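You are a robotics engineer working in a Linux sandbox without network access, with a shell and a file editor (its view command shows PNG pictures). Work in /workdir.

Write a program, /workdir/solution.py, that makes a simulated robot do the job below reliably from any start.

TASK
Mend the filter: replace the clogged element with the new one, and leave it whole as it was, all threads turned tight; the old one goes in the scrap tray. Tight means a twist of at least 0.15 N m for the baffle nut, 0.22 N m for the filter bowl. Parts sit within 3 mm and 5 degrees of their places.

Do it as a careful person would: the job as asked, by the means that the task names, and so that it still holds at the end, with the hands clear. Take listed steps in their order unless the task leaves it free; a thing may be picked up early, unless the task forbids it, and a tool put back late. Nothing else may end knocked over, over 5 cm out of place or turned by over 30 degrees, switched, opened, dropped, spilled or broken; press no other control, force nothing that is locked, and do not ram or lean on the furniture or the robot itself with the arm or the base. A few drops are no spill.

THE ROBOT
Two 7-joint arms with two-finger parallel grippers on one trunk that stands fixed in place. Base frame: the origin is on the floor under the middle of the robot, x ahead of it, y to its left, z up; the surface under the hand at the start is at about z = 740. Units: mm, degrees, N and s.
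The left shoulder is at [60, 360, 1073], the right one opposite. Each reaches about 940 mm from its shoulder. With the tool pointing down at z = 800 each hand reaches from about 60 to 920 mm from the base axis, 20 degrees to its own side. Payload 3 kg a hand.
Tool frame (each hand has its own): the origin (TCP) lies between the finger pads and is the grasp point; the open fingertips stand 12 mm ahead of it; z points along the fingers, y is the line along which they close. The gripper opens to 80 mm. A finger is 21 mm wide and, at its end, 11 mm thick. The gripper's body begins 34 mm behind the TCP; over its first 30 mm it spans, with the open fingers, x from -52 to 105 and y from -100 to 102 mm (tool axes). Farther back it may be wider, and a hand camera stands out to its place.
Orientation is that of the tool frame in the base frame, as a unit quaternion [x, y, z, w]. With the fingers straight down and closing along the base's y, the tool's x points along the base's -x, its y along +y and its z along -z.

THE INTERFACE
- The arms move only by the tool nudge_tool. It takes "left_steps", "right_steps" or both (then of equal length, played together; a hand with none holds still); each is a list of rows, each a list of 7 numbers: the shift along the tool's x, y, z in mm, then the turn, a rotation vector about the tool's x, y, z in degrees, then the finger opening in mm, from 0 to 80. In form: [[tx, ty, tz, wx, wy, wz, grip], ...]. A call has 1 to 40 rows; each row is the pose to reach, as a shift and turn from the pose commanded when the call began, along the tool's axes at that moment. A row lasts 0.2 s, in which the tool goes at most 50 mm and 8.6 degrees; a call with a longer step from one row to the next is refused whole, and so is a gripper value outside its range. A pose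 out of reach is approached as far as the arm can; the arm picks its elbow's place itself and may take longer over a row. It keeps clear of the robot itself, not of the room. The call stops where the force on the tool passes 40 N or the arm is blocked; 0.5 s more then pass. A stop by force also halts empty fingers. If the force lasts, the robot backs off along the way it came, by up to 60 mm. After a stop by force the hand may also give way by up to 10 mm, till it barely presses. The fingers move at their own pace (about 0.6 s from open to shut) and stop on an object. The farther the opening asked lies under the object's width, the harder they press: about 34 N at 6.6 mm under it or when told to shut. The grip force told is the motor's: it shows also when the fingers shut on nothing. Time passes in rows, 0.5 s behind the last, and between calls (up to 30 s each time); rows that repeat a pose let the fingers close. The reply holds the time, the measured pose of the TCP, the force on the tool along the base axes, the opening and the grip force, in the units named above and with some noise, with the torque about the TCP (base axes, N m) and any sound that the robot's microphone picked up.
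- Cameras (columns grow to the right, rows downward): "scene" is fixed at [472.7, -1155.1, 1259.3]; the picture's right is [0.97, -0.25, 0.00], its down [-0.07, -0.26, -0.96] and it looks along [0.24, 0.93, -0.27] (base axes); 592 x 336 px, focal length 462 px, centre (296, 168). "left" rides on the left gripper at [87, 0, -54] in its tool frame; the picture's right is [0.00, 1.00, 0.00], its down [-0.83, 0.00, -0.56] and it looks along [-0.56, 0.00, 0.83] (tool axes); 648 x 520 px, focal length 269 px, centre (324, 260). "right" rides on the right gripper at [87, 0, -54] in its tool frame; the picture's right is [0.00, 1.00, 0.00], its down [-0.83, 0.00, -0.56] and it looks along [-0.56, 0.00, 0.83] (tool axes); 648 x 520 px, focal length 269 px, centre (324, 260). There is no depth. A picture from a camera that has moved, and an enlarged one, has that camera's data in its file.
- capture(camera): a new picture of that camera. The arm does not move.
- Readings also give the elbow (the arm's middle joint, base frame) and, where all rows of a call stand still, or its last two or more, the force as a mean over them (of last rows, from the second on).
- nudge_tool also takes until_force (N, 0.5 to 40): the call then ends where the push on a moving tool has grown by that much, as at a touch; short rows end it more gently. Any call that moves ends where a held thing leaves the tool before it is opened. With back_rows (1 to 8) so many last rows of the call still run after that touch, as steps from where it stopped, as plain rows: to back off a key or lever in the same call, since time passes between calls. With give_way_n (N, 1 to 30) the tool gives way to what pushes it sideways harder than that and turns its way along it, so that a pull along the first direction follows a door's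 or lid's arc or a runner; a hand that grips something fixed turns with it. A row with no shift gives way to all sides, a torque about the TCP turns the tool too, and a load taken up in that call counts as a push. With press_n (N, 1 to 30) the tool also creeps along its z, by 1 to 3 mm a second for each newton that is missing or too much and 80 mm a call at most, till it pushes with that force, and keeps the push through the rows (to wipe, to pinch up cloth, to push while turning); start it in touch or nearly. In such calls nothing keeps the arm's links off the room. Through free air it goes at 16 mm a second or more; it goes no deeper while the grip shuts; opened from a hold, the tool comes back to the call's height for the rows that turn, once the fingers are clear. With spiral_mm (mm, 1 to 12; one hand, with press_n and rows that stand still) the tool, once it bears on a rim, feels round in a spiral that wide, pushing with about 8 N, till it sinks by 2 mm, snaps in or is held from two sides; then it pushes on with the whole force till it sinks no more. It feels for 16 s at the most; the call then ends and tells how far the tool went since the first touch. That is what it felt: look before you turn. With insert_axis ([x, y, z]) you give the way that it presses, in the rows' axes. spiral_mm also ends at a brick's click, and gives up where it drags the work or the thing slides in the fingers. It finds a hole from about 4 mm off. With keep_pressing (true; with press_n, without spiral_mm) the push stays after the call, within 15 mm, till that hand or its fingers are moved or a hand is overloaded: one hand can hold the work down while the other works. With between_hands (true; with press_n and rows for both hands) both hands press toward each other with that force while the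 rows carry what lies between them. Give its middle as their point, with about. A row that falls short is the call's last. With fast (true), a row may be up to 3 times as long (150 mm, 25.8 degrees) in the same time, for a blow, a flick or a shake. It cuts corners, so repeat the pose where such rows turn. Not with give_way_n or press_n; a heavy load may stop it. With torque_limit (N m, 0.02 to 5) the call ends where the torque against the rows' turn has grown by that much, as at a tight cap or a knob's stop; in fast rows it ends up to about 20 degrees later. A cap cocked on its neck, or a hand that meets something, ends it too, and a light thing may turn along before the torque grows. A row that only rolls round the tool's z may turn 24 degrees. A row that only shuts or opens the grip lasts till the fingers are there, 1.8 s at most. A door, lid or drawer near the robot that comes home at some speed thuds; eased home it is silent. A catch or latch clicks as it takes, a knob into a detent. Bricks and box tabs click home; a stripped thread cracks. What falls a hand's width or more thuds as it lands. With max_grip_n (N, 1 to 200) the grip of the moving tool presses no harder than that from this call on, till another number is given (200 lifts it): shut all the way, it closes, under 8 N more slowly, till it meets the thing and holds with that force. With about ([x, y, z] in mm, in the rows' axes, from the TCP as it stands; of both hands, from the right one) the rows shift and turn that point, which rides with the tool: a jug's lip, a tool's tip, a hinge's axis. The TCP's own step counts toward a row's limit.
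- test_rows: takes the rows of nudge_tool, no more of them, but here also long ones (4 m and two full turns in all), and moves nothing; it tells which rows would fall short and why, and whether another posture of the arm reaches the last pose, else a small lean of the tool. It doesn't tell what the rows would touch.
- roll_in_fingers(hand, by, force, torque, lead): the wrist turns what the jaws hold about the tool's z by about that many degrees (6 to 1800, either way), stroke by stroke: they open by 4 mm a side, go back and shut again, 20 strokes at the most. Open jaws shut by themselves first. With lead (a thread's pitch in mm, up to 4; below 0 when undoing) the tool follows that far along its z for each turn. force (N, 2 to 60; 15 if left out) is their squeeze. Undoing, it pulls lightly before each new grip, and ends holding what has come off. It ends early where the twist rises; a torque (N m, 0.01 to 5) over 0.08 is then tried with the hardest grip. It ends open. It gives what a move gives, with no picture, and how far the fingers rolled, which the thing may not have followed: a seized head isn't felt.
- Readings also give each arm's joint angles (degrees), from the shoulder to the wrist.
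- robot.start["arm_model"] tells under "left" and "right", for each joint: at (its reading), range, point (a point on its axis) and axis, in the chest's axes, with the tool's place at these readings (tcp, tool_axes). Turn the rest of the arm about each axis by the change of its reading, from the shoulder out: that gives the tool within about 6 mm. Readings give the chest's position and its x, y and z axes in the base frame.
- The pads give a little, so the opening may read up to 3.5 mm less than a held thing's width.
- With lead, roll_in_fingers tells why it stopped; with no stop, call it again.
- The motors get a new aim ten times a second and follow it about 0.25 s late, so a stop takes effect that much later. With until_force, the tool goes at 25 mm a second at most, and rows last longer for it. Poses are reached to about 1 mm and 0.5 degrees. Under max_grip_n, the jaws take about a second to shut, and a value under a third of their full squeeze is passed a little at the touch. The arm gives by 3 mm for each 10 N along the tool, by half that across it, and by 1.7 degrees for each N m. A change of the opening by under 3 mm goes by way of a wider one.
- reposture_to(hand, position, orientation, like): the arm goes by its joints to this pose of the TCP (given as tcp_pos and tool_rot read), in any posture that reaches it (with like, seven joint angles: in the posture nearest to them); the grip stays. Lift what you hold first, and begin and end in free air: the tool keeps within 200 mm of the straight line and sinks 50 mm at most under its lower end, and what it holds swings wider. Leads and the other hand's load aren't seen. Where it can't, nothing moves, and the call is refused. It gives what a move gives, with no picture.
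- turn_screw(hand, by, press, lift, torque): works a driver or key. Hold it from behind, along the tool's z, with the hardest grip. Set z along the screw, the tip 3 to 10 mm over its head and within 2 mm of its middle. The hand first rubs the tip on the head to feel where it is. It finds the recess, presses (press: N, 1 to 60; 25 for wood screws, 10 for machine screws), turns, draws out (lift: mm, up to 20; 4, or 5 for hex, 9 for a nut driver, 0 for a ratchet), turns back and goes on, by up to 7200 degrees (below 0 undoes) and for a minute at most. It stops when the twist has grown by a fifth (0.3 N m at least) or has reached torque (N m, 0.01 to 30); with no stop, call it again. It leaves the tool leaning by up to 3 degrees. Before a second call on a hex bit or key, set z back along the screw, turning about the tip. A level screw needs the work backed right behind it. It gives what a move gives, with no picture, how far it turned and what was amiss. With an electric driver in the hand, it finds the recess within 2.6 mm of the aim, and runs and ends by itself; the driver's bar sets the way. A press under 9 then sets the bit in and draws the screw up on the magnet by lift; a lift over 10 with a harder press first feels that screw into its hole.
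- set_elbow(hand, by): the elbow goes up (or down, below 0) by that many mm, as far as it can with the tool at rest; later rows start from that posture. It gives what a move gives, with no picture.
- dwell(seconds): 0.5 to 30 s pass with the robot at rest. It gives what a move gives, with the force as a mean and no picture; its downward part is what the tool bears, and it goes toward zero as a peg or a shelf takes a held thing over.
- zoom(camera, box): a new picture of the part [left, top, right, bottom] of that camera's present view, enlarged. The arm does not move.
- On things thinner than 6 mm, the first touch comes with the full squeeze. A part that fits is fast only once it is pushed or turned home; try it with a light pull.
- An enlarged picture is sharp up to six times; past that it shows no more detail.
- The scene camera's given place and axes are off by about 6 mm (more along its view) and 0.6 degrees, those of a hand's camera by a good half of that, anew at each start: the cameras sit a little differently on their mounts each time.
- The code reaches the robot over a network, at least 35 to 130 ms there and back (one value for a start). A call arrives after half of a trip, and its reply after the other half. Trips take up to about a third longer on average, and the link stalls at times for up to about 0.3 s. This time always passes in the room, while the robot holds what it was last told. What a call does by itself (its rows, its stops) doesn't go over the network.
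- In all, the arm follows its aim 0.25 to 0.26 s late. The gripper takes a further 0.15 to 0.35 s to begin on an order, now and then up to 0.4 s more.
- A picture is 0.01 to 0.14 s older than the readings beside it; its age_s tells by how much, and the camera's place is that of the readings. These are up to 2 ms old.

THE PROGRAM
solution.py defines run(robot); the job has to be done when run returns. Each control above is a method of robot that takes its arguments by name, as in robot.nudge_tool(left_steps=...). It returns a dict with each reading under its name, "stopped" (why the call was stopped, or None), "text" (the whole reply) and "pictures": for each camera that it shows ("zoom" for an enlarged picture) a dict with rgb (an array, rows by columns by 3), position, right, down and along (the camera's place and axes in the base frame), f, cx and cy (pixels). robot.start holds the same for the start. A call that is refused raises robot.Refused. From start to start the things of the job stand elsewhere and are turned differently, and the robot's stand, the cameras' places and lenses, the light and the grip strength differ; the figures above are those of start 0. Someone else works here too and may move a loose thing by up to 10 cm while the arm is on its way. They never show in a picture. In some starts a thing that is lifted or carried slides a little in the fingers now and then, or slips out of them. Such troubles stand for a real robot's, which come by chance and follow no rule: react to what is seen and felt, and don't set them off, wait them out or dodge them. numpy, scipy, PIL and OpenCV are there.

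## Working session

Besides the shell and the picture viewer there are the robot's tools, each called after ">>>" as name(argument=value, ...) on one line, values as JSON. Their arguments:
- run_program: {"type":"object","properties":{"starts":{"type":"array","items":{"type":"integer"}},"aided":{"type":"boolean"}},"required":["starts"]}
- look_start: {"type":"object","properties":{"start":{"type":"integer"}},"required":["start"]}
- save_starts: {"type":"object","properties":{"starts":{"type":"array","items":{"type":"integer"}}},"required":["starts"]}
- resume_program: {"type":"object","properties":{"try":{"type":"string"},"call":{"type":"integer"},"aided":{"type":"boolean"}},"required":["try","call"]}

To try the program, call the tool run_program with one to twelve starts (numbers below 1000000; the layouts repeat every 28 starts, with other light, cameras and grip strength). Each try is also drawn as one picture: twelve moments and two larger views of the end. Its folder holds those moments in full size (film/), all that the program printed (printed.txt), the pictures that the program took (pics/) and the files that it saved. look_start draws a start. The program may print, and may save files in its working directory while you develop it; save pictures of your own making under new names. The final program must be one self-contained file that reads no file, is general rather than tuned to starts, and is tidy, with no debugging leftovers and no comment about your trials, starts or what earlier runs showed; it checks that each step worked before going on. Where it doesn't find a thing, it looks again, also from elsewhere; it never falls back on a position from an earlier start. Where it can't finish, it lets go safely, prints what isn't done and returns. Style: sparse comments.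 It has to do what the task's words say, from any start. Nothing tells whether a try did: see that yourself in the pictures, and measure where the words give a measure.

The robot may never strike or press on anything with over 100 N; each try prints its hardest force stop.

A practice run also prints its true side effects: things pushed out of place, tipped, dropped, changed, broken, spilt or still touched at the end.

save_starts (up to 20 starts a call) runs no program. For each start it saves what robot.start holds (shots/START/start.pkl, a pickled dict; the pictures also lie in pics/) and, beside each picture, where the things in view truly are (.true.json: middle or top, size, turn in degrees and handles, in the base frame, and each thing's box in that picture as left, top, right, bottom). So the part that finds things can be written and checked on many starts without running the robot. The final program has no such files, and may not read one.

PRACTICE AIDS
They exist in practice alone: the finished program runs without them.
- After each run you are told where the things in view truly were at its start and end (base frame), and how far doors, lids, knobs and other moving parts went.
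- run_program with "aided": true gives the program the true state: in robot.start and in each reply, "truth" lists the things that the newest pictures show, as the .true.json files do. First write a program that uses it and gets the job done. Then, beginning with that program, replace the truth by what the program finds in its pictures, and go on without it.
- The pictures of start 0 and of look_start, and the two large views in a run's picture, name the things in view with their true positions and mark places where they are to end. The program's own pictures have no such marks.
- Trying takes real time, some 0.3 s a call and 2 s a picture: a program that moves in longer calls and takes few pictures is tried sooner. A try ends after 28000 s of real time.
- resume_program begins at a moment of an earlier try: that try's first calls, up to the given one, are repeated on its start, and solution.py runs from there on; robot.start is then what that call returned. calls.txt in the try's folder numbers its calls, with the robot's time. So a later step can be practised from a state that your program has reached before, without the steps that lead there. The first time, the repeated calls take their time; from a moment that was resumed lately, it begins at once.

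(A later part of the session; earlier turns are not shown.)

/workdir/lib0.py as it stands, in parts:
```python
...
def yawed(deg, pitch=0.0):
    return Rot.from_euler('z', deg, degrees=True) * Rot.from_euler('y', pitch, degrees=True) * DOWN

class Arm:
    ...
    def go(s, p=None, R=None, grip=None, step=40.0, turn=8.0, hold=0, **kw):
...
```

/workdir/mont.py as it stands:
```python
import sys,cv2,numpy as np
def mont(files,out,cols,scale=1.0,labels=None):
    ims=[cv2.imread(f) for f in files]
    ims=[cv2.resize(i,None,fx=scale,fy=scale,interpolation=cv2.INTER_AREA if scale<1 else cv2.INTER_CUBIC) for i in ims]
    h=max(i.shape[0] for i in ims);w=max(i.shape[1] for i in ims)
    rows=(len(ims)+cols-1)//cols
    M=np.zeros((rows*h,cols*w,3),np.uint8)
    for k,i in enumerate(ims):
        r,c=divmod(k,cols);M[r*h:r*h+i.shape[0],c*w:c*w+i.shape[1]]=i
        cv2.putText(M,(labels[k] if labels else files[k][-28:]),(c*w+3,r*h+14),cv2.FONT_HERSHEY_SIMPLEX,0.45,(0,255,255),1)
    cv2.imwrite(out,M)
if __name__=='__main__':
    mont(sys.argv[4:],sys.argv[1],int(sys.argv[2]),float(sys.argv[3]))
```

```bash
cd /workdir; head -42 runs/005_start1/printed.txt | cut -c1-330; cat runs/005_start1/calls.txt | tail -22| tr '\n' ';'; P=runs/005_start1/pics; python3 mont.py /tmp/a.png 3 1 $P/*zoom.png
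```

```text
[ 729.6   -89.    873.08  502.5   347.8  1080.7     0.08    0.06   -0.03   -0.01    0.01    0.01    0.      0.      0.     -2.9    50.     33.5    81.2   -29.9    58.4  -142.7 ]
[0.   0.   0.04 0.   0.   0.   0.53 0.56 0.46 0.02 0.02 0.02 0.   0.   0.   0.   0.   0.   0.   0.   0.   0.  ]
clock: 96.1
left_tcp_pos: [502.5, 347.8, 1080.7]
left_tool_rot: [0.0, 1.0, 0.0, 0.0]
left_wrist_force: [0.0, 0.0, 0.5]
left_mean force: [-0.1, -0.21, 0.11]
left_wrist_torque: [-0.02, 0.01, 0.0]
left_grip_width: 80.1
left_gripper_force: 0.1
left_joint angles: [8.2, -18.9, -6.2, 137.4, -2.3, 61.4, 3.4]
left_elbow: [37.8, 373.5, 1400.4]
right_tcp_pos: [729.6, -89.0, 873.1]
right_tool_rot: [1.0, 0.0, -0.004, 0.002]
right_wrist_force: [-0.7, 0.7, -0.1]
right_mean force: [0.06, -0.07, 0.2]
right_wrist_torque: [-0.04, 0.01, 0.0]
right_grip_width: 70.7
right_gripper_force: 0.1
right_joint angles: [-2.9, 50.0, 33.5, 81.2, -29.9, 58.4, -142.7]
right_elbow: [351.4, -327.9, 1222.4]
chest position: [0.1, 0.1, 1073.7]
chest axes: [[1.0, 0.0, 0.0], [0.0, 1.0, 0.0], [0.0, 0.0, 1.0]]
['stopped', 'text', 'clock', 'left_tcp_pos', 'left_tool_rot', 'left_wrist_force', 'left_mean force', 'left_wrist_torque', 'left_grip_width', 'left_gripper_force', 'left_joint angles', 'left_elbow', 'right_tcp_pos', 'right_tool_rot', 'right_wrist_force', 'right_mean force', 'right_wrist_torque', 'right_grip_width', 'right_gripper
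roll clk 145.2 pos [729.9, -89.5, 879.3] rot [  -0.3   -0.4 -129.7] F [0.1, 0.6, -1.0] T [0.01, -0.03, 0.05] w 46.7 gf 27.3 J [-7.1, 51.5, 39.8, 81.0, -35.0, 60.5, -190.8] stop it has come off its thread and is still held
     ['fingers rolled: -590.0', 'strokes: 4']
['stopped', 'text', 'clock', 'left_tcp_pos', 'left_tool_rot', 'left_wrist_force', 'left_wrist_torque', 'left_grip_width', 'left_gripper_force', 'left_joint angles', 'left_elbow', 'right_tcp_pos', 'right_tool_rot', 'right_wrist_force', 'right_wrist_torque', 'right_grip_width', 'right_gripper_force', 'right_joint angles', 'right_e
      T new element [701.0, -2.0, 758.0] yaw -149.0 tilt 0
      T baffle nut [730.0, -90.0, 852.0] yaw -90.0 tilt 0
      T filter bowl [730.0, -90.0, 859.0] yaw -39.0 tilt 1
      T bowl guard [651.0, -299.0, 778.0] yaw -90.0 tilt 0
      T clogged element [730.0, -90.0, 824.0] yaw -90.0 tilt 0
lift clk 147.0 pos [730.1, -90.9, 890.3] rot [  -0.3   -0.4 -129.7] F [0.4, 0.1, -0.8] T [0.05, -0.01, -0.04] w 47.0 gf 19.1 J [-7.4, 50.6, 40.2, 81.2, -34.6, 61.2, -191.0] stop 
lift clk 148.8 pos [730.7, -91.0, 975.2] rot [  -0.3   -0.4 -129.7] F [0.0, 1.0, -1.1] T [0.0, 0.01, 0.02] w 47.0 gf 19.1 J [-8.5, 44.7, 43.1, 78.3, -30.8, 69.3, -193.0] stop 
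      T new element [701.0, -2.0, 758.0] yaw -149.0 tilt 0
      T baffle nut [730.0, -90.0, 852.0] yaw -90.0 tilt 0
      T filter bowl [730.0, -91.0, 954.0] yaw -39.0 tilt 1
      T bowl guard [651.0, -299.0, 778.0] yaw -90.0 tilt 0
      T clogged element [730.0, -90.0, 824.0] yaw -90.0 tilt 0
turn clk 151.0 pos [730.3, -91.7, 976.7] rot [  0.   -0.2 -99.3] F [0.8, -0.6, -1.0] T [-0.01, 0.0, -0.02] w 47.0 gf 18.6 J [-23.0, 85.8, 99.9, 74.8, -88.5, 100.8, -208.4] stop 
      T new element [701.0, -2.0, 758.0] yaw -149.0 tilt 0
      T baffle nut [730.0, -90.0, 852.0] yaw -90.0 tilt 0
36 145.2 s roll_in_fingers;37 145.3 s capture;38 145.5 s zoom;39 147.0 s nudge_tool;40 148.8 s nudge_tool;41 148.9 s capture;42 149.1 s zoom;43 151.0 s nudge_tool;44 151.2 s capture;45 151.3 s zoom;46 152.8 s nudge_tool;47 154.2 s nudge_tool;48 156.4 s nudge_tool;49 158.1 s nudge_tool;50 160.1 s nudge_tool;51 162.3 s nudge_tool;52 162.4 s capture;53 162.6 s zoom;54 164.3 s nudge_tool;55 239.6 s roll_in_fingers;56 239.8 s capture;57 239.9 s zoom;
```

View /tmp/a.png

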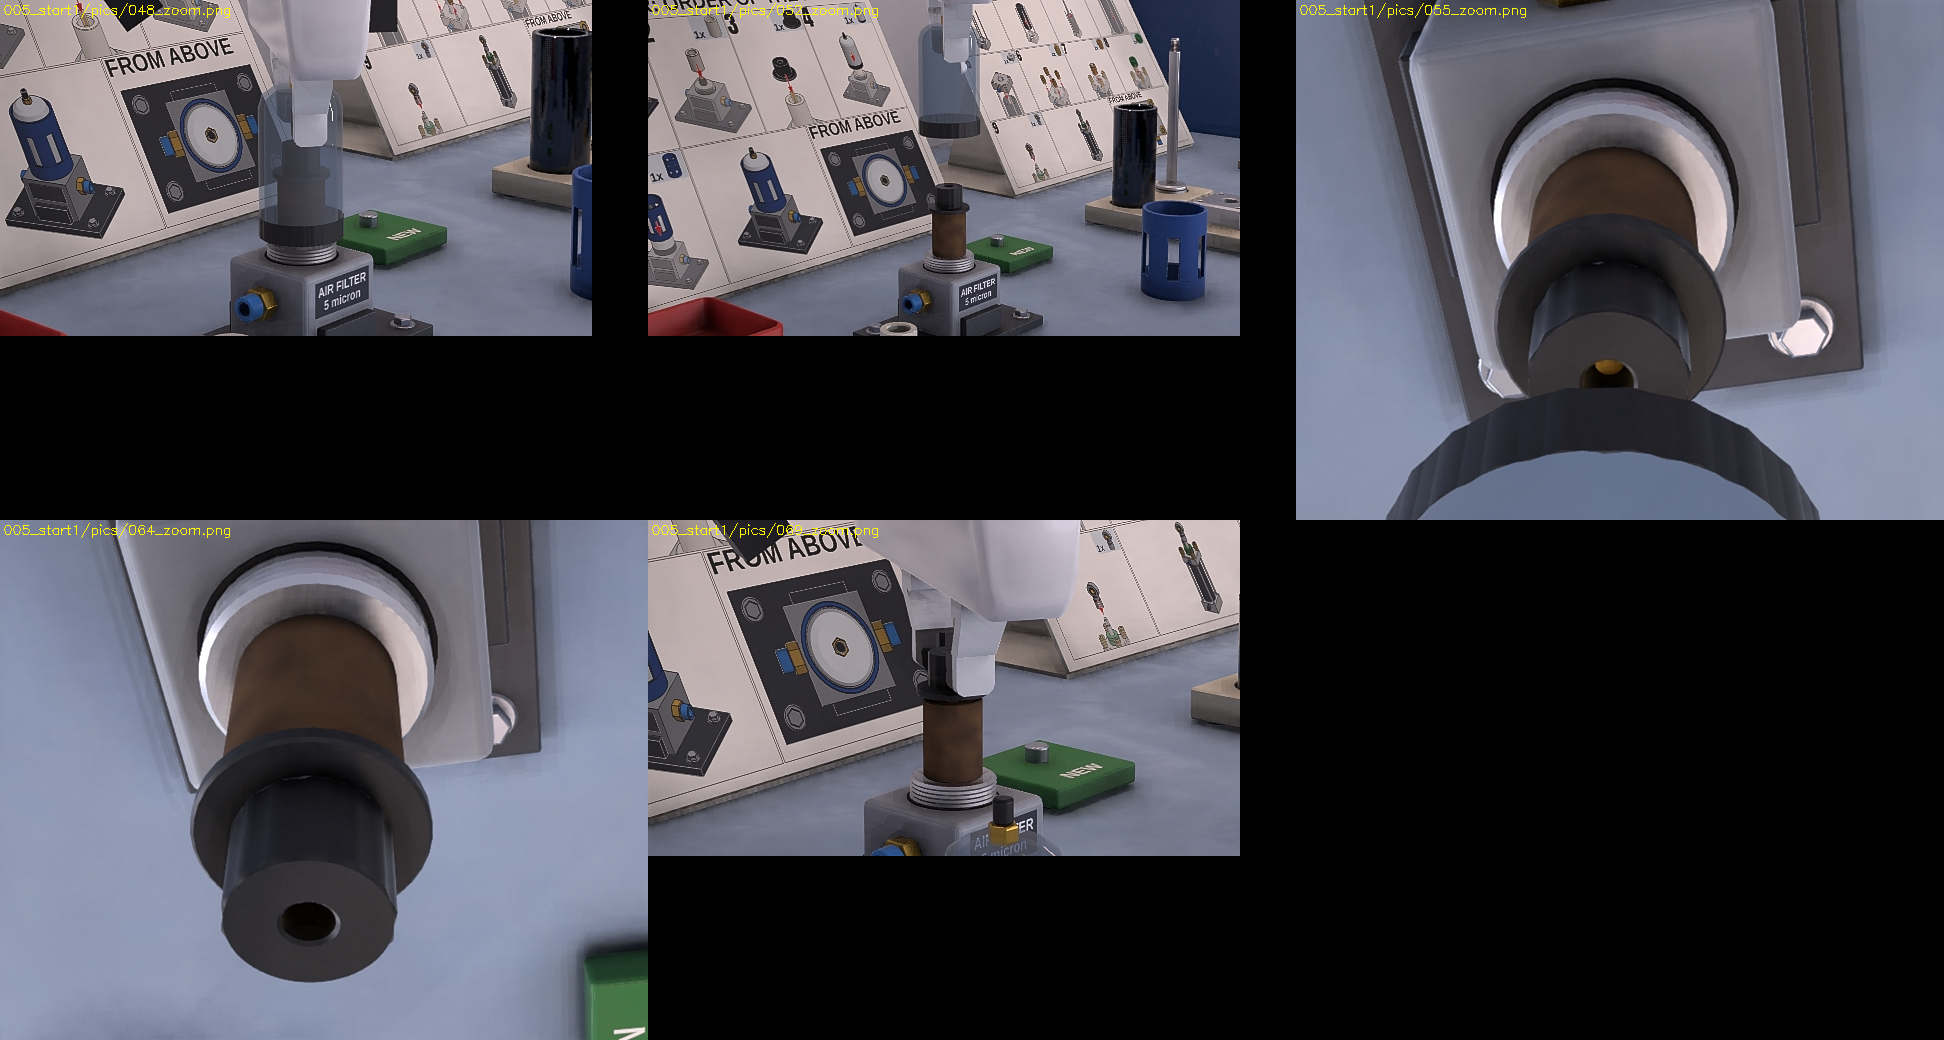

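```bash
cd /workdir; cat > e4.py <<'E'
import pickle
def run(robot):
    R = Arm(robot, 'right'); L = Arm(robot, 'left')
    F=np.array([730,-90.])
    L.go([500,350,1080])
    R.go([*F,930], yawed(0))
    rng=np.random.default_rng(0); out=[]
    for i in range(14):
        d=rng.normal(size=3); d[2]=abs(d[2]); d*= (25 if i<8 else 3)/np.linalg.norm(d)
        R.go(np.r_[F,930]+d)
        rep=R.go([*F,930],hold=(0 if i%2 else 3))
        z=robot.zoom(camera='right',box=[244,130,404,260])
        out.append((rep,z))
    pickle.dump(out,open('noise.pkl','wb'))
    rep=robot.test_rows(right_steps=[[-250,0,150,0,0,0,80]]); print(rep['text'], rep.keys())
    rep=robot.test_rows(right_steps=[[50,0,50,0,0,0,80]]); print(rep['text'], rep.keys())
    R.go([640,-150,1000],yawed(-60))
    L.go([600,150,1000])
    robot.capture(camera='left');robot.capture(camera='right')
    R.go([690,-100,1000],yawed(0))
    robot.zoom(camera='left',box=[0,200,300,440])
    rep=robot.capture(camera='scene')
E
cat lib0.py e4.py > solution.py
```

```text
(no output)
```

>>> run_program(starts=[1])

```text
start 1: the program ran to its end; ended at 42 s after 53 calls; force stops 0; side effects: none; picture: runs/006_start1/film.png
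truly, at the start (base frame, mm): new element middle [701.0, -2.0, 758.0], turned -149.0 degrees; baffle nut middle [730.0, -90.0, 852.0], turned -90.0 degrees; filter bowl middle [730.0, -90.0, 847.0], turned -90.0 degrees; bowl guard middle [730.0, -90.0, 834.0], turned -90.0 degrees; clogged element middle [730.0, -90.0, 824.0], turned -90.0 degrees; flt scrap top [830.0, 100.0, 744.0], turned -90.0 degrees; black barrel middle [802.0, -473.0, 809.0], turned 0.0 degrees; spares block middle [820.0, -270.0, 751.0], turned -90.0 degrees; scrap tray middle [830.0, 100.0, 755.0], turned -90.0 degrees; front cap middle [689.0, -485.0, 766.0], turned -90.0 degrees
truly, at the end (base frame, mm): new element middle [701.0, -2.0, 758.0], turned -149.0 degrees; baffle nut middle [730.0, -90.0, 852.0], turned -90.0 degrees; filter bowl middle [730.0, -90.0, 847.0], turned -90.0 degrees; bowl guard middle [730.0, -90.0, 834.0], turned -90.0 degrees; clogged element middle [730.0, -90.0, 824.0], turned -90.0 degrees; flt scrap top [830.0, 100.0, 744.0], turned -90.0 degrees; spares block middle [820.0, -270.0, 751.0], turned -90.0 degrees; scrap tray middle [830.0, 100.0, 755.0], turned -90.0 degrees; leaflet middle [1029.0, -127.0, 873.0], turned -89.0 degrees; black barrel middle [802.0, -473.0, 809.0], turned 0.0 degrees
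right hand would fall short: row 1 (row 1: the arm is stretched; short by 187.0 mm and 0.0 degrees; no clear posture reaches the last pose from here) dict_keys(['stopped', 'text', 'right hand would fall short', 'pictures'])
every row is in reach dict_keys(['stopped', 'text', 'every row is in reach', 'pictures'])
```

```bash
cd /workdir; cat > /tmp/n.py <<'E'
import pickle,numpy as np,cv2,glob
from scipy.spatial.transform import Rotation as Rot
from scipy.optimize import least_squares
np.set_printoptions(precision=2,suppress=True,linewidth=200)
f=glob.glob('runs/006_start1/**/noise.pkl',recursive=True)[0]
out=pickle.load(open(f,'rb'))
g0=cv2.cvtColor(out[0][1]['pictures']['zoom']['rgb'],cv2.COLOR_RGB2GRAY)
pts=cv2.goodFeaturesToTrack(g0,200,0.02,8)
for rep,z in out:
    p=z['pictures']['zoom']; g=cv2.cvtColor(p['rgb'],cv2.COLOR_RGB2GRAY)
    q,st,_=cv2.calcOpticalFlowPyrLK(g0,g,pts,None)
    d=(q-pts)[st[:,0]==1][:,0]; y=pts[st[:,0]==1][:,0,1]
    print(np.array(rep['right_tcp_pos'])-[730,-90,930],np.array(z['right_tcp_pos'])-[730,-90,930] if 'right_tcp_pos' in z else None, np.array(p['position']), np.array(rep['right_tool_rot'])*115, 'px far',np.median(d[y<200],0)*200/p['f'],'near',np.median(d[y>380],0)*110/p['f'], rep['right_joint angles'])
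E
python3 /tmp/n.py
```

```text
[ 1.5 -0.8  0.6] None [643.7 -90.7 982.9] [  0. 115.   0.   0.] px far [0. 0.] near [0. 0.] [16.0, 39.6, 7.7, 81.8, -5.7, 59.0, 24.9]
[3.  0.7 0.7] None [644.  -90.1 983. ] [  0.12 115.    -0.12   0.  ] px far [-0.62 -0.54] near [-0.27 -0.23] [16.1, 39.7, 7.6, 81.6, -5.7, 59.1, 25.0]
[ 1.3  0.2 -0.6] None [644.5 -90.5 982.7] [  0. 115.   0.   0.] px far [-0.6  -0.77] near [-0.3  -0.27] [16.1, 39.8, 7.6, 81.5, -5.7, 59.1, 24.9]
[ 1.8 -0.3  0.9] None [643.4 -90.4 982.8] [  0.   115.     0.    -0.12] px far [0.23 0.6 ] near [0.1  0.23] [16.1, 39.5, 7.6, 81.9, -5.6, 59.1, 24.8]
[ 0.4 -0.7  1.3] None [643.4 -91.  985.4] [  0. 115.   0.   0.] px far [0.5  0.42] near [ 0.29 -0.05] [16.1, 39.2, 7.5, 82.1, -5.5, 59.1, 24.8]
[1.1 1.  2.3] None [643.9 -90.4 984.4] [  0. 115.   0.   0.] px far [-0.03 -1.  ] near [-0.07 -0.6 ] [16.2, 39.6, 7.5, 81.4, -5.5, 59.4, 24.8]
[-0.2 -1.   0.7] None [642.8 -90.8 983.7] [  0. 115.   0.   0.] px far [0.72 0.74] near [0.4 0.2] [16.2, 39.3, 7.4, 82.2, -5.5, 58.9, 24.8]
[1.3 2.3 0.4] None [643.7 -89.1 983.2] [  0.   115.     0.     0.12] px far [-1.25  0.73] near [-0.64  0.2 ] [16.4, 39.4, 7.4, 82.0, -5.5, 58.9, 24.9]
[-0.6  0.7  0.6] None [643.7 -89.2 982.9] [  0. 115.   0.   0.] px far [-1.15  0.97] near [-0.56  0.33] [16.4, 39.4, 7.4, 82.0, -5.4, 58.9, 24.9]
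[-0.7  1.4  0. ] None [643.6 -88.3 983.1] [  0. 115.   0.   0.] px far [-1.86  1.74] near [-0.89  0.66] [16.5, 39.4, 7.4, 82.1, -5.5, 58.9, 25.0]
[-0.7  0.1  0.6] None [642.  -90.7 983. ] [  0. 115.   0.   0.] px far [-0.41  1.63] near [-0.27  0.59] [16.3, 39.2, 7.3, 82.3, -5.4, 58.8, 24.9]
[-0.9  0.4 -0.2] None [642.1 -90.8 983.8] [  0. 115.   0.   0.] px far [-1.23  1.7 ] near [-0.59  0.66] [16.4, 39.3, 7.3, 82.2, -5.4, 58.8, 24.9]
[ 0.6 -0.6  1.7] None [643.9 -89.7 983.8] [  0. 115.   0.   0.] px far [-0.95  1.02] near [-0.48  0.35] [16.4, 39.4, 7.3, 82.0, -5.4, 58.9, 24.9]
[0.5 0.7 1.1] None [644.1 -90.1 984.1] [  0. 115.   0.   0.] px far [-0.58  0.68] near [-0.33  0.18] [16.4, 39.4, 7.3, 82.0, -5.4, 59.0, 24.8]
```

```bash
cd /workdir; cat > lib1.py <<'E'
import numpy as np, cv2
from scipy.spatial.transform import Rotation as Rot
np.set_printoptions(precision=1,suppress=True,linewidth=200)
DOWN = Rot.from_quat([0, 1, 0, 0])

def orient(yaw, lean=(0, 0)):
    """Tool down, turned by yaw, then leant so that it points toward lean (degrees along base x, y)."""
    return Rot.from_rotvec([lean[1], -lean[0], 0], degrees=True) * Rot.from_euler('z', yaw, degrees=True) * DOWN

def split(R):
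    z = R.apply([0, 0, 1])
    h = np.hypot(z[0], z[1])
    lean = np.degrees(np.arctan2(h, -z[2])) * z[:2] / max(h, 1e-9)
    x = (orient(0, lean) * DOWN.inv()).inv().apply(R.apply([-1, 0, 0]))
    return np.degrees(np.arctan2(x[1], x[0])), lean

def wrap(a):
    return (a + 180) % 360 - 180

class Arm:
    def __init__(s, robot, side):
        s.r, s.side = robot, side
        s.sign = 1 if side == 'left' else -1
        s.shoulder = np.array([60, 360 * s.sign, 1073.])
        s.last = robot.start
        s.sync()
        s.grip = float(np.clip(s.width, 0, 80)) if s.last[side+'_gripper_force']<3 else 0.0
    def read(s, k): return s.last[f'{s.side}_{k}']
    @property
    def width(s): return s.read('grip_width')
    @property
    def R(s): return orient(s.yaw, s.lean)
    def measured(s):
        p = np.array(s.read('tcp_pos'), float)
        yaw, lean = split(Rot.from_quat(s.read('tool_rot')))
        d = p - s.shoulder
        guess = np.degrees(np.arctan2(d[1], d[0])) + s.sign * s.read('joint angles')[6]
        return p, guess + wrap(yaw - guess), lean
    def sync(s, rep=None):
        if rep: s.last = rep
        s.p, s.yaw, s.lean = s.measured()
    def go(s, p=None, yaw=None, lean=None, grip=None, step=40.0, turn=8.0, hold=0, **kw):
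        p = s.p if p is None else np.asarray(p, float)
        yaw = s.yaw if yaw is None else yaw
        lean = s.lean if lean is None else np.asarray(lean, float)
        if grip is not None: s.grip = grip
        n = max(1, int(np.ceil(max(np.linalg.norm(p - s.p) / step, (abs(yaw - s.yaw) + np.linalg.norm(lean - s.lean)) / turn))))
        way = [(s.p + (p - s.p) * t, s.yaw + (yaw - s.yaw) * t, s.lean + (lean - s.lean) * t) for t in np.arange(1, n + 1) / n]
        way += [way[-1]] * hold
        size = min(40, int(170 / turn)) if abs(yaw-s.yaw)>170 else 40
        for i in range(0, len(way), size):
            part = way[i:i + size]
            inv = s.R.inv()
            rows = [[*map(float, inv.apply(q - s.p)), *map(float, (inv * orient(a, l)).as_rotvec(degrees=True)), float(s.grip)] for q, a, l in part]
            s.last = s.r.nudge_tool(**{s.side + '_steps': rows}, **kw)
            s.p, s.yaw, s.lean = part[-1]
            mp, my, ml = s.measured()
            if s.last['stopped'] or 'press_n' in kw or 'give_way_n' in kw or np.linalg.norm(mp - s.p) > 5 or abs(my - s.yaw) + np.linalg.norm(ml - s.lean) > 3:
                s.sync()
                if s.last['stopped']: break
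            elif np.linalg.norm(s.read('wrist_force')) < 2.5:
                s.p = s.p + 0.25 * (mp - s.p)
        return s.last
    def roll(s, **kw):
        s.sync(s.r.roll_in_fingers(hand=s.side, **kw))
        s.grip = 0.0 if s.read('gripper_force') > 3 else float(min(s.width, 80))
        return s.last
    def show(s, tag):
        rep = s.last; p, yaw, lean = s.measured()
        print(f"{tag} t{rep['clock']} p{p} yaw{yaw:.1f} lean{lean} F{s.read('wrist_force')} T{s.read('wrist_torque')} w{s.width} gf{s.read('gripper_force')} J{np.round(s.read('joint angles')).astype(int)}", (rep['stopped'] or '')[:200].replace('; the commanded pose now lies on the row\'s line, as far along as the tool got',''))
        ex=[l for l in rep['text'].split('\n') if not l.startswith(('left','right','clock','chest','stopped'))]
        if ex: print('    ', ex)

def proj(pic, P):
    d = np.asarray(P, float) - np.array(pic['position'])
    z = d @ np.array(pic['along'])
    return np.stack([pic['cx'] + pic['f'] * (d @ np.array(pic['right'])) / z, pic['cy'] + pic['f'] * (d @ np.array(pic['down'])) / z], -1)

def truth(rep, names=('bowl guard','filter bowl','baffle nut','clogged element','new element')):
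    print('      T', '; '.join(f"{t['name']} {[int(x) for x in t['centre']]} y{t['yaw']:.0f} t{t['tilt']}" for t in rep.get('truth') or [] if t['name'] in names))
    return {t['name']:t for t in rep.get('truth') or []}

def peek(robot, side, P, half=80):
    pic = robot.capture(camera=side)['pictures'][side]
    u, v = proj(pic, P)
    H, W = pic['rgb'].shape[:2]
    u = np.clip(u, half*W/H, W-half*W/H); v = np.clip(v, half, H-half)
    rep = robot.zoom(camera=side, box=[int(u-half*W/H), int(v-half), int(u+half*W/H), int(v+half)])
    return truth(rep)
E
cat > e5.py <<'E'
def run(robot):
    R = Arm(robot, 'right'); L = Arm(robot, 'left')
    F=np.array([730,-90.])
    G=[630,-330]; B=[630,-215]; N=[620,40]
    L.go([450,400,1080])
    R.go([*F,940], 0)
    R.go([F[0]+3,F[1]+2,867], step=15, hold=1); R.show('down')
    R.go(grip=0, max_grip_n=20, hold=3); R.show('grip')
    R.go(hold=8, give_way_n=1); R.show('giveway')
    peek(robot,'right',[*F,860],110)
    R.go(R.p+[0,0,12], step=4); R.go(R.p+[0,0,108], step=15); R.show('lift2')
    peek(robot,'right',R.p,130)
    R.go([*G,985]); R.go([*G,822]); R.go([*G,800], step=3, until_force=3); R.show('set')
    R.go(grip=80,hold=2); R.go([*G,940]); 
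    R.go([*F,940]); R.go([F[0]+2,F[1]-2,867], step=15, hold=1); R.show('down')
    for i in range(4):
        R.roll(by=-1440, force=30, lead=-2.0); R.show('roll')
        if R.last['stopped']: break
    R.go(R.p+[0,0,95],step=15,max_grip_n=20); R.show('lift')
    R.go(yaw=0); peek(robot,'right',R.p-[0,0,30],150)
    R.go([*B,975]); R.go([*B,822]); R.go([*B,800], step=3, until_force=3); R.show('set')
    R.go(grip=80,hold=2); R.go([*B,940]); 
    R.go([*F,920],grip=45); R.go([*F,860], step=15, hold=1); R.show('down')
    for i in range(8):
        R.roll(by=-1800, force=30, lead=-1.0); R.show('roll')
        if R.last['stopped']: break
    peek(robot,'scene',[*F,840],40)
    R.go(R.p+[0,0,40],step=10,max_grip_n=20); R.show('lift')
    R.go(yaw=0); peek(robot,'right',R.p-[0,0,30],100)
E
cat lib1.py e5.py > solution.py
```

```text
(no output)
```

>>> run_program(starts=[1], aided=true)

```text
start 1: the program ran to its end; ended at 321 s after 42 calls; force stops 0; side effects: flt baffle is still touched; picture: runs/007_start1/film.png
truly, at the start (base frame, mm): new element middle [701.0, -2.0, 758.0], turned -149.0 degrees; baffle nut middle [730.0, -90.0, 852.0], turned -90.0 degrees; filter bowl middle [730.0, -90.0, 847.0], turned -90.0 degrees; bowl guard middle [730.0, -90.0, 834.0], turned -90.0 degrees; clogged element middle [730.0, -90.0, 824.0], turned -90.0 degrees; flt scrap top [830.0, 100.0, 744.0], turned -90.0 degrees; black barrel middle [802.0, -473.0, 809.0], turned 0.0 degrees; spares block middle [820.0, -270.0, 751.0], turned -90.0 degrees; scrap tray middle [830.0, 100.0, 755.0], turned -90.0 degrees; front cap middle [689.0, -485.0, 766.0], turned -90.0 degrees
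truly, at the end (base frame, mm): new element middle [701.0, -2.0, 758.0], turned -149.0 degrees; baffle nut middle [729.0, -90.0, 903.0], turned 84.0 degrees; filter bowl middle [629.0, -215.0, 791.0], turned 90.0 degrees; bowl guard middle [628.0, -330.0, 778.0], turned -90.0 degrees; clogged element middle [730.0, -90.0, 824.0], turned -90.0 degrees; flt scrap top [830.0, 100.0, 744.0], turned -90.0 degrees; spares block middle [820.0, -270.0, 751.0], turned -90.0 degrees; scrap tray middle [830.0, 100.0, 755.0], turned -90.0 degrees; leaflet middle [1029.0, -127.0, 873.0], turned -89.0 degrees; black barrel middle [802.0, -473.0, 809.0], turned 0.0 degrees; front cap middle [689.0, -485.0, 766.0], turned -90.0 degrees
 in row 6 (right hand): the force on the tool changed by as much as was asked
down t28.2 p[732.1 -92.5 868.1] yaw-0.0 lean[0. 0.] F[-0.4, 0.4, 0.3] T[0.0, -0.02, 0.05] w79.4 gf0.0 J[17 44  6 83 -6 53 25] 
roll t98.7 p[730.4 -90.  873.1] yaw230.2 lean[-0.1 -0.2] F[-0.2, 0.1, 0.4] T[-0.01, -0.02, -0.01] w71.1 gf0.3 J[  -7   52   40   81  -36   60 -190] 
     ['fingers rolled: -950.0', 'strokes: 6']
roll t117.4 p[729.9 -90.1 879. ] yaw230.2 lean[-0.1 -0.2] F[-0.3, -0.4, -1.4] T[-0.01, 0.0, -0.01] w46.7 gf28.0 J[  -7   51   40   81  -35   60 -190] it has come off its thread and is still held
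     ['fingers rolled: -180.0', 'strokes: 2']
lift t119.5 p[731.4 -90.1 975.4] yaw230.2 lean[-0.2 -0.2] F[0.1, -0.1, -1.0] T[0.02, 0.02, 0.02] w47.2 gf19.3 J[  -8   45   43   78  -31   69 -193] 
      T new element [701, -2, 758] y-149 t0; baffle nut [730, -90, 852] y-90 t0; filter bowl [730, -89, 953] y90 t0; bowl guard [628, -330, 778] y-90 t0; clogged element [730, -90, 824] y-90 t0
set t133.2 p[ 629.2 -215.4  812. ] yaw0.3 lean[-0.2 -0.2] F[0.2, -1.2, 1.0] T[0.05, -0.01, -0.01] w47.2 gf19.0 J[ 12  30   3 118  -3  32  16] stopped in row 6 (right hand): the force on the tool changed by as much as was asked
down t140.0 p[732.3 -90.1 860.4] yaw0.0 lean[-0.2 -0.3] F[1.2, 1.1, -0.5] T[0.03, 0.0, 0.01] w45.2 gf0.0 J[19 45  4 82 -4 53 24] 
roll t206.3 p[731.2 -90.1 863.5] yaw230.1 lean[ 0.3 -0.4] F[0.4, 1.3, 0.1] T[-0.01, 0.0, 0.0] w34.1 gf0.0 J[  -7   53   39   82  -37   59 -190] 
     ['fingers rolled: -950.0', 'strokes: 6']
roll t280.5 p[729.3 -91.  865.3] yaw230.2 lean[0.5 0.1] F[1.0, 0.7, -0.3] T[-0.01, -0.02, -0.01] w34.1 gf0.2 J[  -7   52   39   82  -36   58 -190] 
     ['fingers rolled: -900.0', 'strokes: 6']
roll t311.6 p[729.1 -91.  872.5] yaw230.6 lean[0.5 0.2] F[0.4, -0.5, 0.0] T[-0.01, -0.03, -0.01] w21.0 gf27.0 J[  -7   51   39   82  -35   58 -191] it has come off its thread and is still held
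     ['fingers rolled: -360.0', 'strokes: 3']
      T new element [701, -2, 758] y-149 t0; baffle nut [730, -90, 863] y-45 t0; filter bowl [629, -215, 791] y90 t0; bowl guard [628, -330, 778] y-90 t0; clogged element [730, -90, 824] y-90 t0
lift t313.3 p[728.8 -90.1 913.4] yaw230.5 lean[0.5 0.2] F[0.2, -0.1, 0.2] T[0.02, 0.01, 0.02] w21.1 gf19.1 J[  -8   48   41   82  -34   62 -191] 
      T new element [701, -2, 758] y-149 t0; baffle nut [729, -90, 903] y84 t1; filter bowl [629, -215, 791] y90 t0; bowl guard [628, -330, 778] y-90 t0; clogged element [730, -90, 824] y-90 t0
```

```bash
cd /workdir; head -8 runs/007_start1/printed.txt | cut -c1-330; P=runs/007_start1/pics; python3 mont.py /tmp/a.png 3 0.8 $P/*zoom.png; tail -5 runs/007_start1/calls.txt
```

```text
down t6.7 p[732.  -86.6 866.7] yaw0.0 lean[0. 0.] F[-0.8, -0.1, -0.3] T[-0.02, 0.02, 0.01] w79.8 gf0.0 J[17 45  7 82 -6 53 26] 
grip t9.3 p[733.  -90.4 867.2] yaw-0.2 lean[-0.1 -0.2] F[1.2, -5.9, -0.1] T[0.07, 0.01, 0.03] w56.7 gf17.2 J[16 45  7 82 -6 53 26] 
giveway t11.7 p[733.  -90.5 867.2] yaw-0.2 lean[-0.1 -0.2] F[0.5, 1.1, 0.1] T[0.0, -0.02, -0.01] w56.7 gf17.7 J[16 45  7 82 -6 53 25] 
      T new element [701, -2, 758] y-149 t0; baffle nut [730, -90, 852] y-90 t0; filter bowl [730, -90, 847] y-90 t0; bowl guard [730, -90, 834] y-90 t0; clogged element [730, -90, 824] y-90 t0
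lift2 t15.5 p[732.8 -90.  987.3] yaw-0.2 lean[-0.1 -0.2] F[0.7, -0.1, -0.3] T[-0.02, 0.05, -0.01] w56.7 gf17.3 J[16 36  8 78 -5 66 25] 
      T new element [701, -2, 758] y-149 t0; baffle nut [730, -90, 852] y-90 t0; filter bowl [730, -90, 847] y-90 t0; bowl guard [730, -91, 956] y-90 t0; clogged element [730, -90, 824] y-90 t0
set t21.3 p[ 630.2 -330.   809.6] yaw0.0 lean[0.1 0. ] F[0.0, -0.4, -0.2] T[-0.03, 0.0, -0.03] w56.7 gf17.3 J[  1  28   2 122  -2  29   4] stopped in row 6 (right hand): the force on the tool changed by as much as was asked
down t28.2 p[732.1 -92.5 868.1] yaw-0.0 lean[0. 0.] F[-0.4, 0.4, 0.3] T[0.0, -0.02, 0.05] w79.4 gf0.0 J[17 44  6 83 -6 53 25] 
38 313.3 s nudge_tool
39 318.2 s nudge_tool
40 320.5 s nudge_tool
41 320.6 s capture
42 320.7 s zoom
```

View /tmp/a.png

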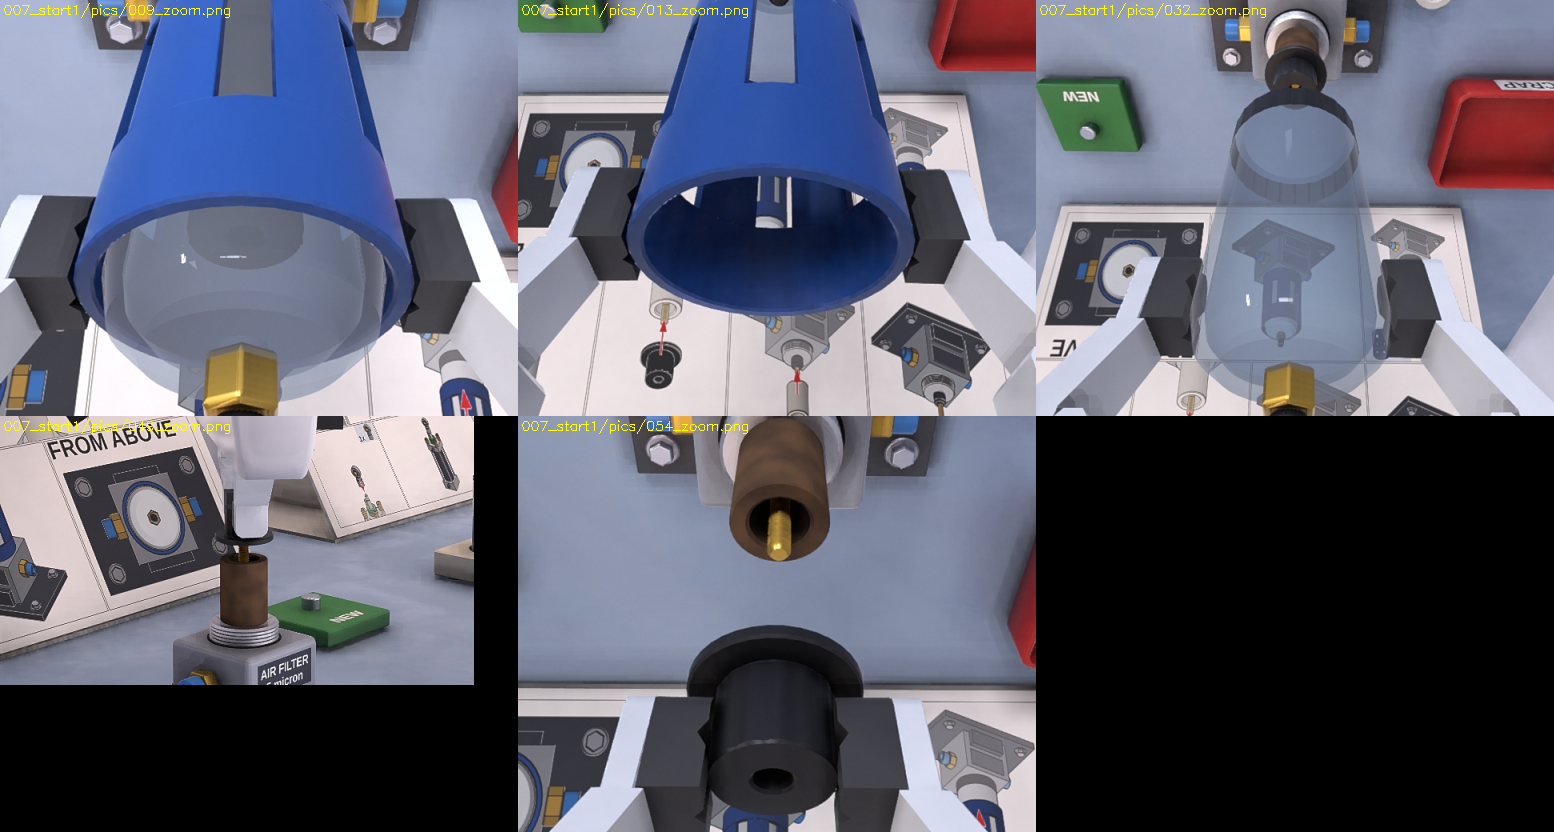

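```bash
cd /workdir; cat > e6.py <<'E'
def run(robot):
    R = Arm(robot, 'right'); L = Arm(robot, 'left')
    F=np.array([730,-90.])
    G=[628,-330]; B=[629,-215]; N=[610,-60]
    R.go([*N,913],lean=(0,0)); R.go([*N,770]); R.go([*N,750], step=3, until_force=3); R.show('set nut'); zn=R.p[2]
    R.go(grip=45,hold=2); R.go([*N,900]); 
    R.go([*F,890],grip=50); R.go([*F,835],step=15,hold=1); R.go(grip=0,max_grip_n=15,hold=3); R.show('old')
    R.go(R.p+[0,0,12], step=3); R.show('old up'); R.go(R.p+[0,0,60], step=15); R.show('old up')
    peek(robot,'right',[*F,830],70)
    R.go([740,-200,900]); R.go([740,-200,780]); R.go([740,-200,760],step=3,until_force=3); R.show('set old');R.go(grip=50,hold=2); R.go([740,-200,900]); 
    E=np.array([701,-2.])
    R.go([*E,900],yaw=90);  R.go([*E,769],step=15,hold=1);  R.go(grip=0,max_grip_n=15,hold=3); R.show('new')
    R.go([*E,900]); R.go([*F,900],yaw=0); peek(robot,'right',[*F,870],100)
    R.go([F[0]+3,F[1]-2,850],step=15); R.show('over')
    R.go(R.p-[0,0,25],step=3,until_force=4); R.show('touch')
    R.go(hold=3,press_n=10,spiral_mm=5); R.show('spiral')
    peek(robot,'right',[*F,830],100)
    R.go(grip=50,hold=2); R.go([*F,900],lean=(0,0))
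    T=peek(robot,'right',[*F,830],60)
    R.go([*N,900],grip=45); T=peek(robot,'right',[*N,750],60)
    R.go([*N,zn],step=20,hold=1); R.go(grip=0,max_grip_n=20,hold=3); R.show('nut')
    R.go([*N,900]); R.go([*F,900],yaw=180)
    R.go([F[0]+2,F[1]+1.5,880],step=10); peek(robot,'right',[*F,860],80)
    R.go(R.p-[0,0,20],step=2,until_force=3); R.show('touch')
    peek(robot,'scene',[*F,850],25)
    R.go(hold=3,press_n=8,spiral_mm=4); R.show('spiral')
    peek(robot,'scene',[*F,850],25)
    for i in range(5):
        R.roll(by=1800, force=15, lead=1.0, torque=0.2); R.show('roll')
        peek(robot,'scene',[*F,850],25)
        if R.last['stopped']: break
E
cat lib1.py e6.py > solution.py
```

```text
(no output)
```

>>> resume_program(try="007_start1", call=42, aided=true)

```text
start 1: the program crashed; ended at 327 s after 0 calls; force stops 0; side effects: flt baffle is still touched; picture: runs/008_start1/film.png
truly, at the start (base frame, mm): new element middle [701.0, -2.0, 758.0], turned -149.0 degrees; baffle nut middle [730.0, -90.0, 852.0], turned -90.0 degrees; filter bowl middle [730.0, -90.0, 847.0], turned -90.0 degrees; bowl guard middle [730.0, -90.0, 834.0], turned -90.0 degrees; clogged element middle [730.0, -90.0, 824.0], turned -90.0 degrees; flt scrap top [830.0, 100.0, 744.0], turned -90.0 degrees; black barrel middle [802.0, -473.0, 809.0], turned 0.0 degrees; spares block middle [820.0, -270.0, 751.0], turned -90.0 degrees; scrap tray middle [830.0, 100.0, 755.0], turned -90.0 degrees; front cap middle [689.0, -485.0, 766.0], turned -90.0 degrees
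truly, at the end (base frame, mm): new element middle [701.0, -2.0, 758.0], turned -149.0 degrees; baffle nut middle [729.0, -90.0, 902.0], turned 88.0 degrees; filter bowl middle [630.0, -216.0, 791.0], turned 91.0 degrees; bowl guard middle [627.0, -329.0, 778.0], turned -90.0 degrees; clogged element middle [730.0, -90.0, 824.0], turned -90.0 degrees; flt scrap top [830.0, 100.0, 744.0], turned -90.0 degrees; spares block middle [820.0, -270.0, 751.0], turned -90.0 degrees; scrap tray middle [830.0, 100.0, 755.0], turned -90.0 degrees; leaflet middle [1029.0, -127.0, 873.0], turned -89.0 degrees; black barrel middle [802.0, -473.0, 809.0], turned 0.0 degrees; front cap middle [689.0, -485.0, 766.0], turned -90.0 degrees
Traceback (most recent call last):
  File "solution.py", line 91, in run
    R = Arm(robot, 'right'); L = Arm(robot, 'left')
  File "solution.py", line 26, in __init__
    s.sync()
    ~~~~~~^^
  File "solution.py", line 41, in sync
    s.p, s.yaw, s.lean = s.measured()
                         ~~~~~~~~~~^^
  File "solution.py", line 34, in measured
    p = np.array(s.read('tcp_pos'), float)
                 ~~~~~~^^^^^^^^^^^
  File "solution.py", line 28, in read
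    def read(s, k): return s.last[f'{s.side}_{k}']
                           ~~~~~~^^^^^^^^^^^^^^^^^
KeyError: 'right_tcp_pos'
```

```bash
cd /workdir; sed -i "s/        s.last = robot.start$/        s.last = robot.start if 'clock' in robot.start and side+'_tcp_pos' in robot.start else robot.dwell(seconds=0.5)/" lib1.py; cat lib1.py e6.py > solution.py
```

```text
(no output)
```

>>> resume_program(try="007_start1", call=42, aided=true)

```text
start 1: the program ran to its end; ended at 556 s after 61 calls; force stops 0; side effects: none; picture: runs/009_start1/film.png
truly, at the start (base frame, mm): new element middle [701.0, -2.0, 758.0], turned -149.0 degrees; baffle nut middle [730.0, -90.0, 852.0], turned -90.0 degrees; filter bowl middle [730.0, -90.0, 847.0], turned -90.0 degrees; bowl guard middle [730.0, -90.0, 834.0], turned -90.0 degrees; clogged element middle [730.0, -90.0, 824.0], turned -90.0 degrees; flt scrap top [830.0, 100.0, 744.0], turned -90.0 degrees; black barrel middle [802.0, -473.0, 809.0], turned 0.0 degrees; spares block middle [820.0, -270.0, 751.0], turned -90.0 degrees; scrap tray middle [830.0, 100.0, 755.0], turned -90.0 degrees; front cap middle [689.0, -485.0, 766.0], turned -90.0 degrees
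truly, at the end (base frame, mm): new element middle [730.0, -91.0, 824.0], turned 113.0 degrees; baffle nut middle [730.0, -90.0, 852.0], turned -102.0 degrees; filter bowl middle [630.0, -216.0, 791.0], turned 91.0 degrees; bowl guard middle [627.0, -329.0, 778.0], turned -90.0 degrees; clogged element middle [743.0, -201.0, 758.0], turned -90.0 degrees; flt scrap top [830.0, 100.0, 744.0], turned -90.0 degrees; spares block middle [820.0, -270.0, 751.0], turned -90.0 degrees; scrap tray middle [830.0, 100.0, 755.0], turned -90.0 degrees; leaflet middle [1029.0, -127.0, 873.0], turned -89.0 degrees; black barrel middle [802.0, -473.0, 809.0], turned 0.0 degrees; front cap middle [689.0, -485.0, 766.0], turned -90.0 degrees; barrel board middle [740.0, -510.0, 752.0], turned -90.0 degrees
nut t387.6 p[610.  -60.5 760. ] yaw0.1 lean[-0.1 -0.1] F[-0.5, 0.1, 0.1] T[0.01, 0.01, 0.01] w21.1 gf17.2 J[ 26  42   2 108  -3  31  30] 
      T new element [730, -91, 824] y113 t0; baffle nut [733, -88, 869] y-94 t0; filter bowl [630, -216, 791] y91 t0; bowl guard [627, -329, 778] y-90 t0; clogged element [743, -201, 758] y-90 t0
touch t398.1 p[732.2 -87.8 873.9] yaw179.8 lean[-0.1 -0.1] F[-0.4, -0.1, -0.2] T[0.01, -0.01, 0.01] w21.1 gf16.9 J[  -1   49   30   81  -27   57 -144] stopped in row 6 (right hand): the force on the tool changed by as much as was asked
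      T new element [730, -91, 824] y113 t0; baffle nut [733, -88, 864] y-94 t0; filter bowl [630, -216, 791] y91 t0; bowl guard [627, -329, 778] y-90 t0; clogged element [743, -201, 758] y-90 t0
spiral t402.4 p[730.4 -90.1 867.5] yaw179.9 lean[0. 0.] F[0.6, -0.6, 0.5] T[0.03, -0.02, -0.02] w21.1 gf17.0 J[  -1   49   30   82  -27   56 -144] stopped in row 4 (right hand): it sank and bears again, or is held from two sides; the commanded pose is now the measured one
     ['the right tool went since the first touch: [-3.2, -1.8, -6.2]']
      T new element [730, -91, 824] y113 t0; baffle nut [730, -90, 858] y-94 t0; filter bowl [630, -216, 791] y91 t0; bowl guard [627, -329, 778] y-90 t0; clogged element [743, -201, 758] y-90 t0
roll t467.3 p[729.1 -91.1 865.9] yaw-90.6 lean[-0.4 -0.7] F[-0.5, 0.6, 1.0] T[-0.02, -0.01, -0.01] w33.2 gf0.1 J[ 34  46 -15  82  13  54 106] 
     ['fingers rolled: 1170.0', 'strokes: 7']
      T new element [730, -91, 824] y113 t0; baffle nut [730, -90, 854] y176 t0; filter bowl [630, -216, 791] y91 t0; bowl guard [627, -329, 778] y-90 t0; clogged element [743, -201, 758] y-90 t0
roll t529.4 p[731.5 -90.5 861.6] yaw-90.5 lean[-0.6 -0.2] F[0.0, -0.1, 0.1] T[-0.01, -0.03, -0.02] w34.0 gf0.1 J[ 33  46 -14  82  13  54 106] 
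     ['fingers rolled: 900.0', 'strokes: 6']
      T new element [730, -91, 824] y113 t0; baffle nut [730, -90, 852] y-4 t0; filter bowl [630, -216, 791] y91 t0; bowl guard [627, -329, 778] y-90 t0; clogged element [743, -201, 758] y-90 t0
roll t555.8 p[731.  -90.4 861.1] yaw4.0 lean[-0.6 -0.1] F[-0.4, -0.4, 1.0] T[-0.01, -0.04, 0.0] w33.3 gf0.1 J[20 45  3 83 -2 53 19] the twist at the wrist rose to the torque asked for
     ['fingers rolled: 139.0', 'strokes: 3']
      T new element [730, -91, 824] y113 t0; baffle nut [730, -90, 852] y-102 t0; filter bowl [630, -216, 791] y91 t0; bowl guard [627, -329, 778] y-90 t0; clogged element [743, -201, 758] y-90 t0
```

```bash
cd /workdir; head -16 runs/009_start1/printed.txt | cut -c1-330; P=runs/009_start1/pics; python3 mont.py /tmp/a.png 4 0.7 $(ls $P/*zoom.png | tail -11); tail -5 runs/009_start1/calls.txt
```

```text
set nut t334.1 p[611.1 -58.4 760.3] yaw0.5 lean[-0.   0.1] F[-0.4, -0.5, 0.3] T[0.0, 0.02, 0.03] w20.8 gf19.4 J[ 26  42   2 108  -3  31  30] stopped in row 5 (right hand): the force on the tool changed by as much as was asked
old t343.6 p[730.5 -91.  835.3] yaw0.6 lean[0. 0.] F[0.9, 0.0, 0.4] T[-0.03, 0.0, -0.01] w26.5 gf14.2 J[20 47  2 83 -2 50 22] 
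old up t345.0 p[728.4 -88.8 847.1] yaw0.6 lean[-0.1 -0. ] F[-0.4, 0.3, -0.3] T[-0.02, -0.01, -0.03] w26.5 gf14.6 J[20 46  2 83 -2 51 22] 
old up t346.4 p[726.8 -89.8 905.8] yaw0.6 lean[-0.1 -0. ] F[0.5, 0.0, -0.6] T[0.02, 0.0, -0.03] w26.5 gf14.5 J[20 41  2 83 -2 56 22] 
      T new element [701, -2, 758] y-149 t0; baffle nut [610, -59, 749] y87 t0; filter bowl [630, -216, 791] y91 t0; bowl guard [627, -329, 778] y-90 t0; clogged element [728, -90, 895] y-90 t0
set old t350.3 p[ 742.2 -200.5  779.2] yaw0.5 lean[-0.2  0.2] F[1.6, -3.6, -1.0] T[0.05, 0.09, -0.1] w26.5 gf14.1 J[12 50  1 88  0 42 13] stopped in row 2 (right hand): the force on the tool changed by as much as was asked
new t363.4 p[700.   -2.3 767.2] yaw90.2 lean[-0.   0.2] F[0.1, 0.3, -0.1] T[0.02, 0.0, 0.03] w25.7 gf13.8 J[ 18  58  16  76 -18  48 -52] 
      T new element [729, -89, 890] y120 t0; baffle nut [610, -59, 749] y87 t0; filter bowl [630, -216, 791] y91 t0; bowl guard [627, -329, 778] y-90 t0; clogged element [743, -201, 758] y-90 t0
over t369.6 p[732.8 -90.6 851. ] yaw0.1 lean[-0.2  0.1] F[-0.1, -0.7, 0.8] T[0.02, 0.02, -0.03] w25.7 gf13.9 J[20 46  2 82 -1 52 22] 
touch t371.7 p[732.6 -90.8 834.9] yaw0.1 lean[-0.2  0.2] F[0.7, 1.5, 0.0] T[0.01, 0.06, 0.02] w24.6 gf14.5 J[20 48  2 82 -1 50 22] stopped in row 8 (right hand): the force on the tool changed by as much as was asked
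spiral t377.6 p[730.5 -89.7 833.8] yaw0.1 lean[0.6 0.6] F[1.0, 1.4, 0.4] T[-0.01, -0.02, -0.02] w24.6 gf14.7 J[20 47  2 84 -1 49 22] stopped in row 4 (right hand): it sank and bears again, or is held from two sides; the commanded pose is now the measured one
     ['the right tool went since the first touch: [-1.7, 0.0, -0.5]']
      T new element [729, -91, 825] y113 t2; baffle nut [610, -59, 749] y87 t0; filter bowl [630, -216, 791] y91 t0; bowl guard [627, -329, 778] y-90 t0; clogged element [743, -201, 758] y-90 t0
      T new element [730, -91, 824] y113 t0; baffle nut [610, -59, 749] y87 t0; filter bowl [630, -216, 791] y91 t0; bowl guard [627, -329, 778] y-90 t0; clogged element [743, -201, 758] y-90 t0
      T new element [730, -91, 824] y113 t0; baffle nut [610, -59, 749] y87 t0; filter bowl [630, -216, 791] y91 t0; bowl guard [627, -329, 778] y-90 t0; clogged element [743, -201, 758] y-90 t0
nut t387.6 p[610.  -60.5 760. ] yaw0.1 lean[-0.1 -0.1] F[-0.5, 0.1, 0.1] T[0.01, 0.01, 0.01] w21.1 gf17.2 J[ 26  42   2 108  -3  31  30] 
99 529.6 s capture
100 529.8 s zoom
101 555.8 s roll_in_fingers
102 556.0 s capture
103 556.1 s zoom
```

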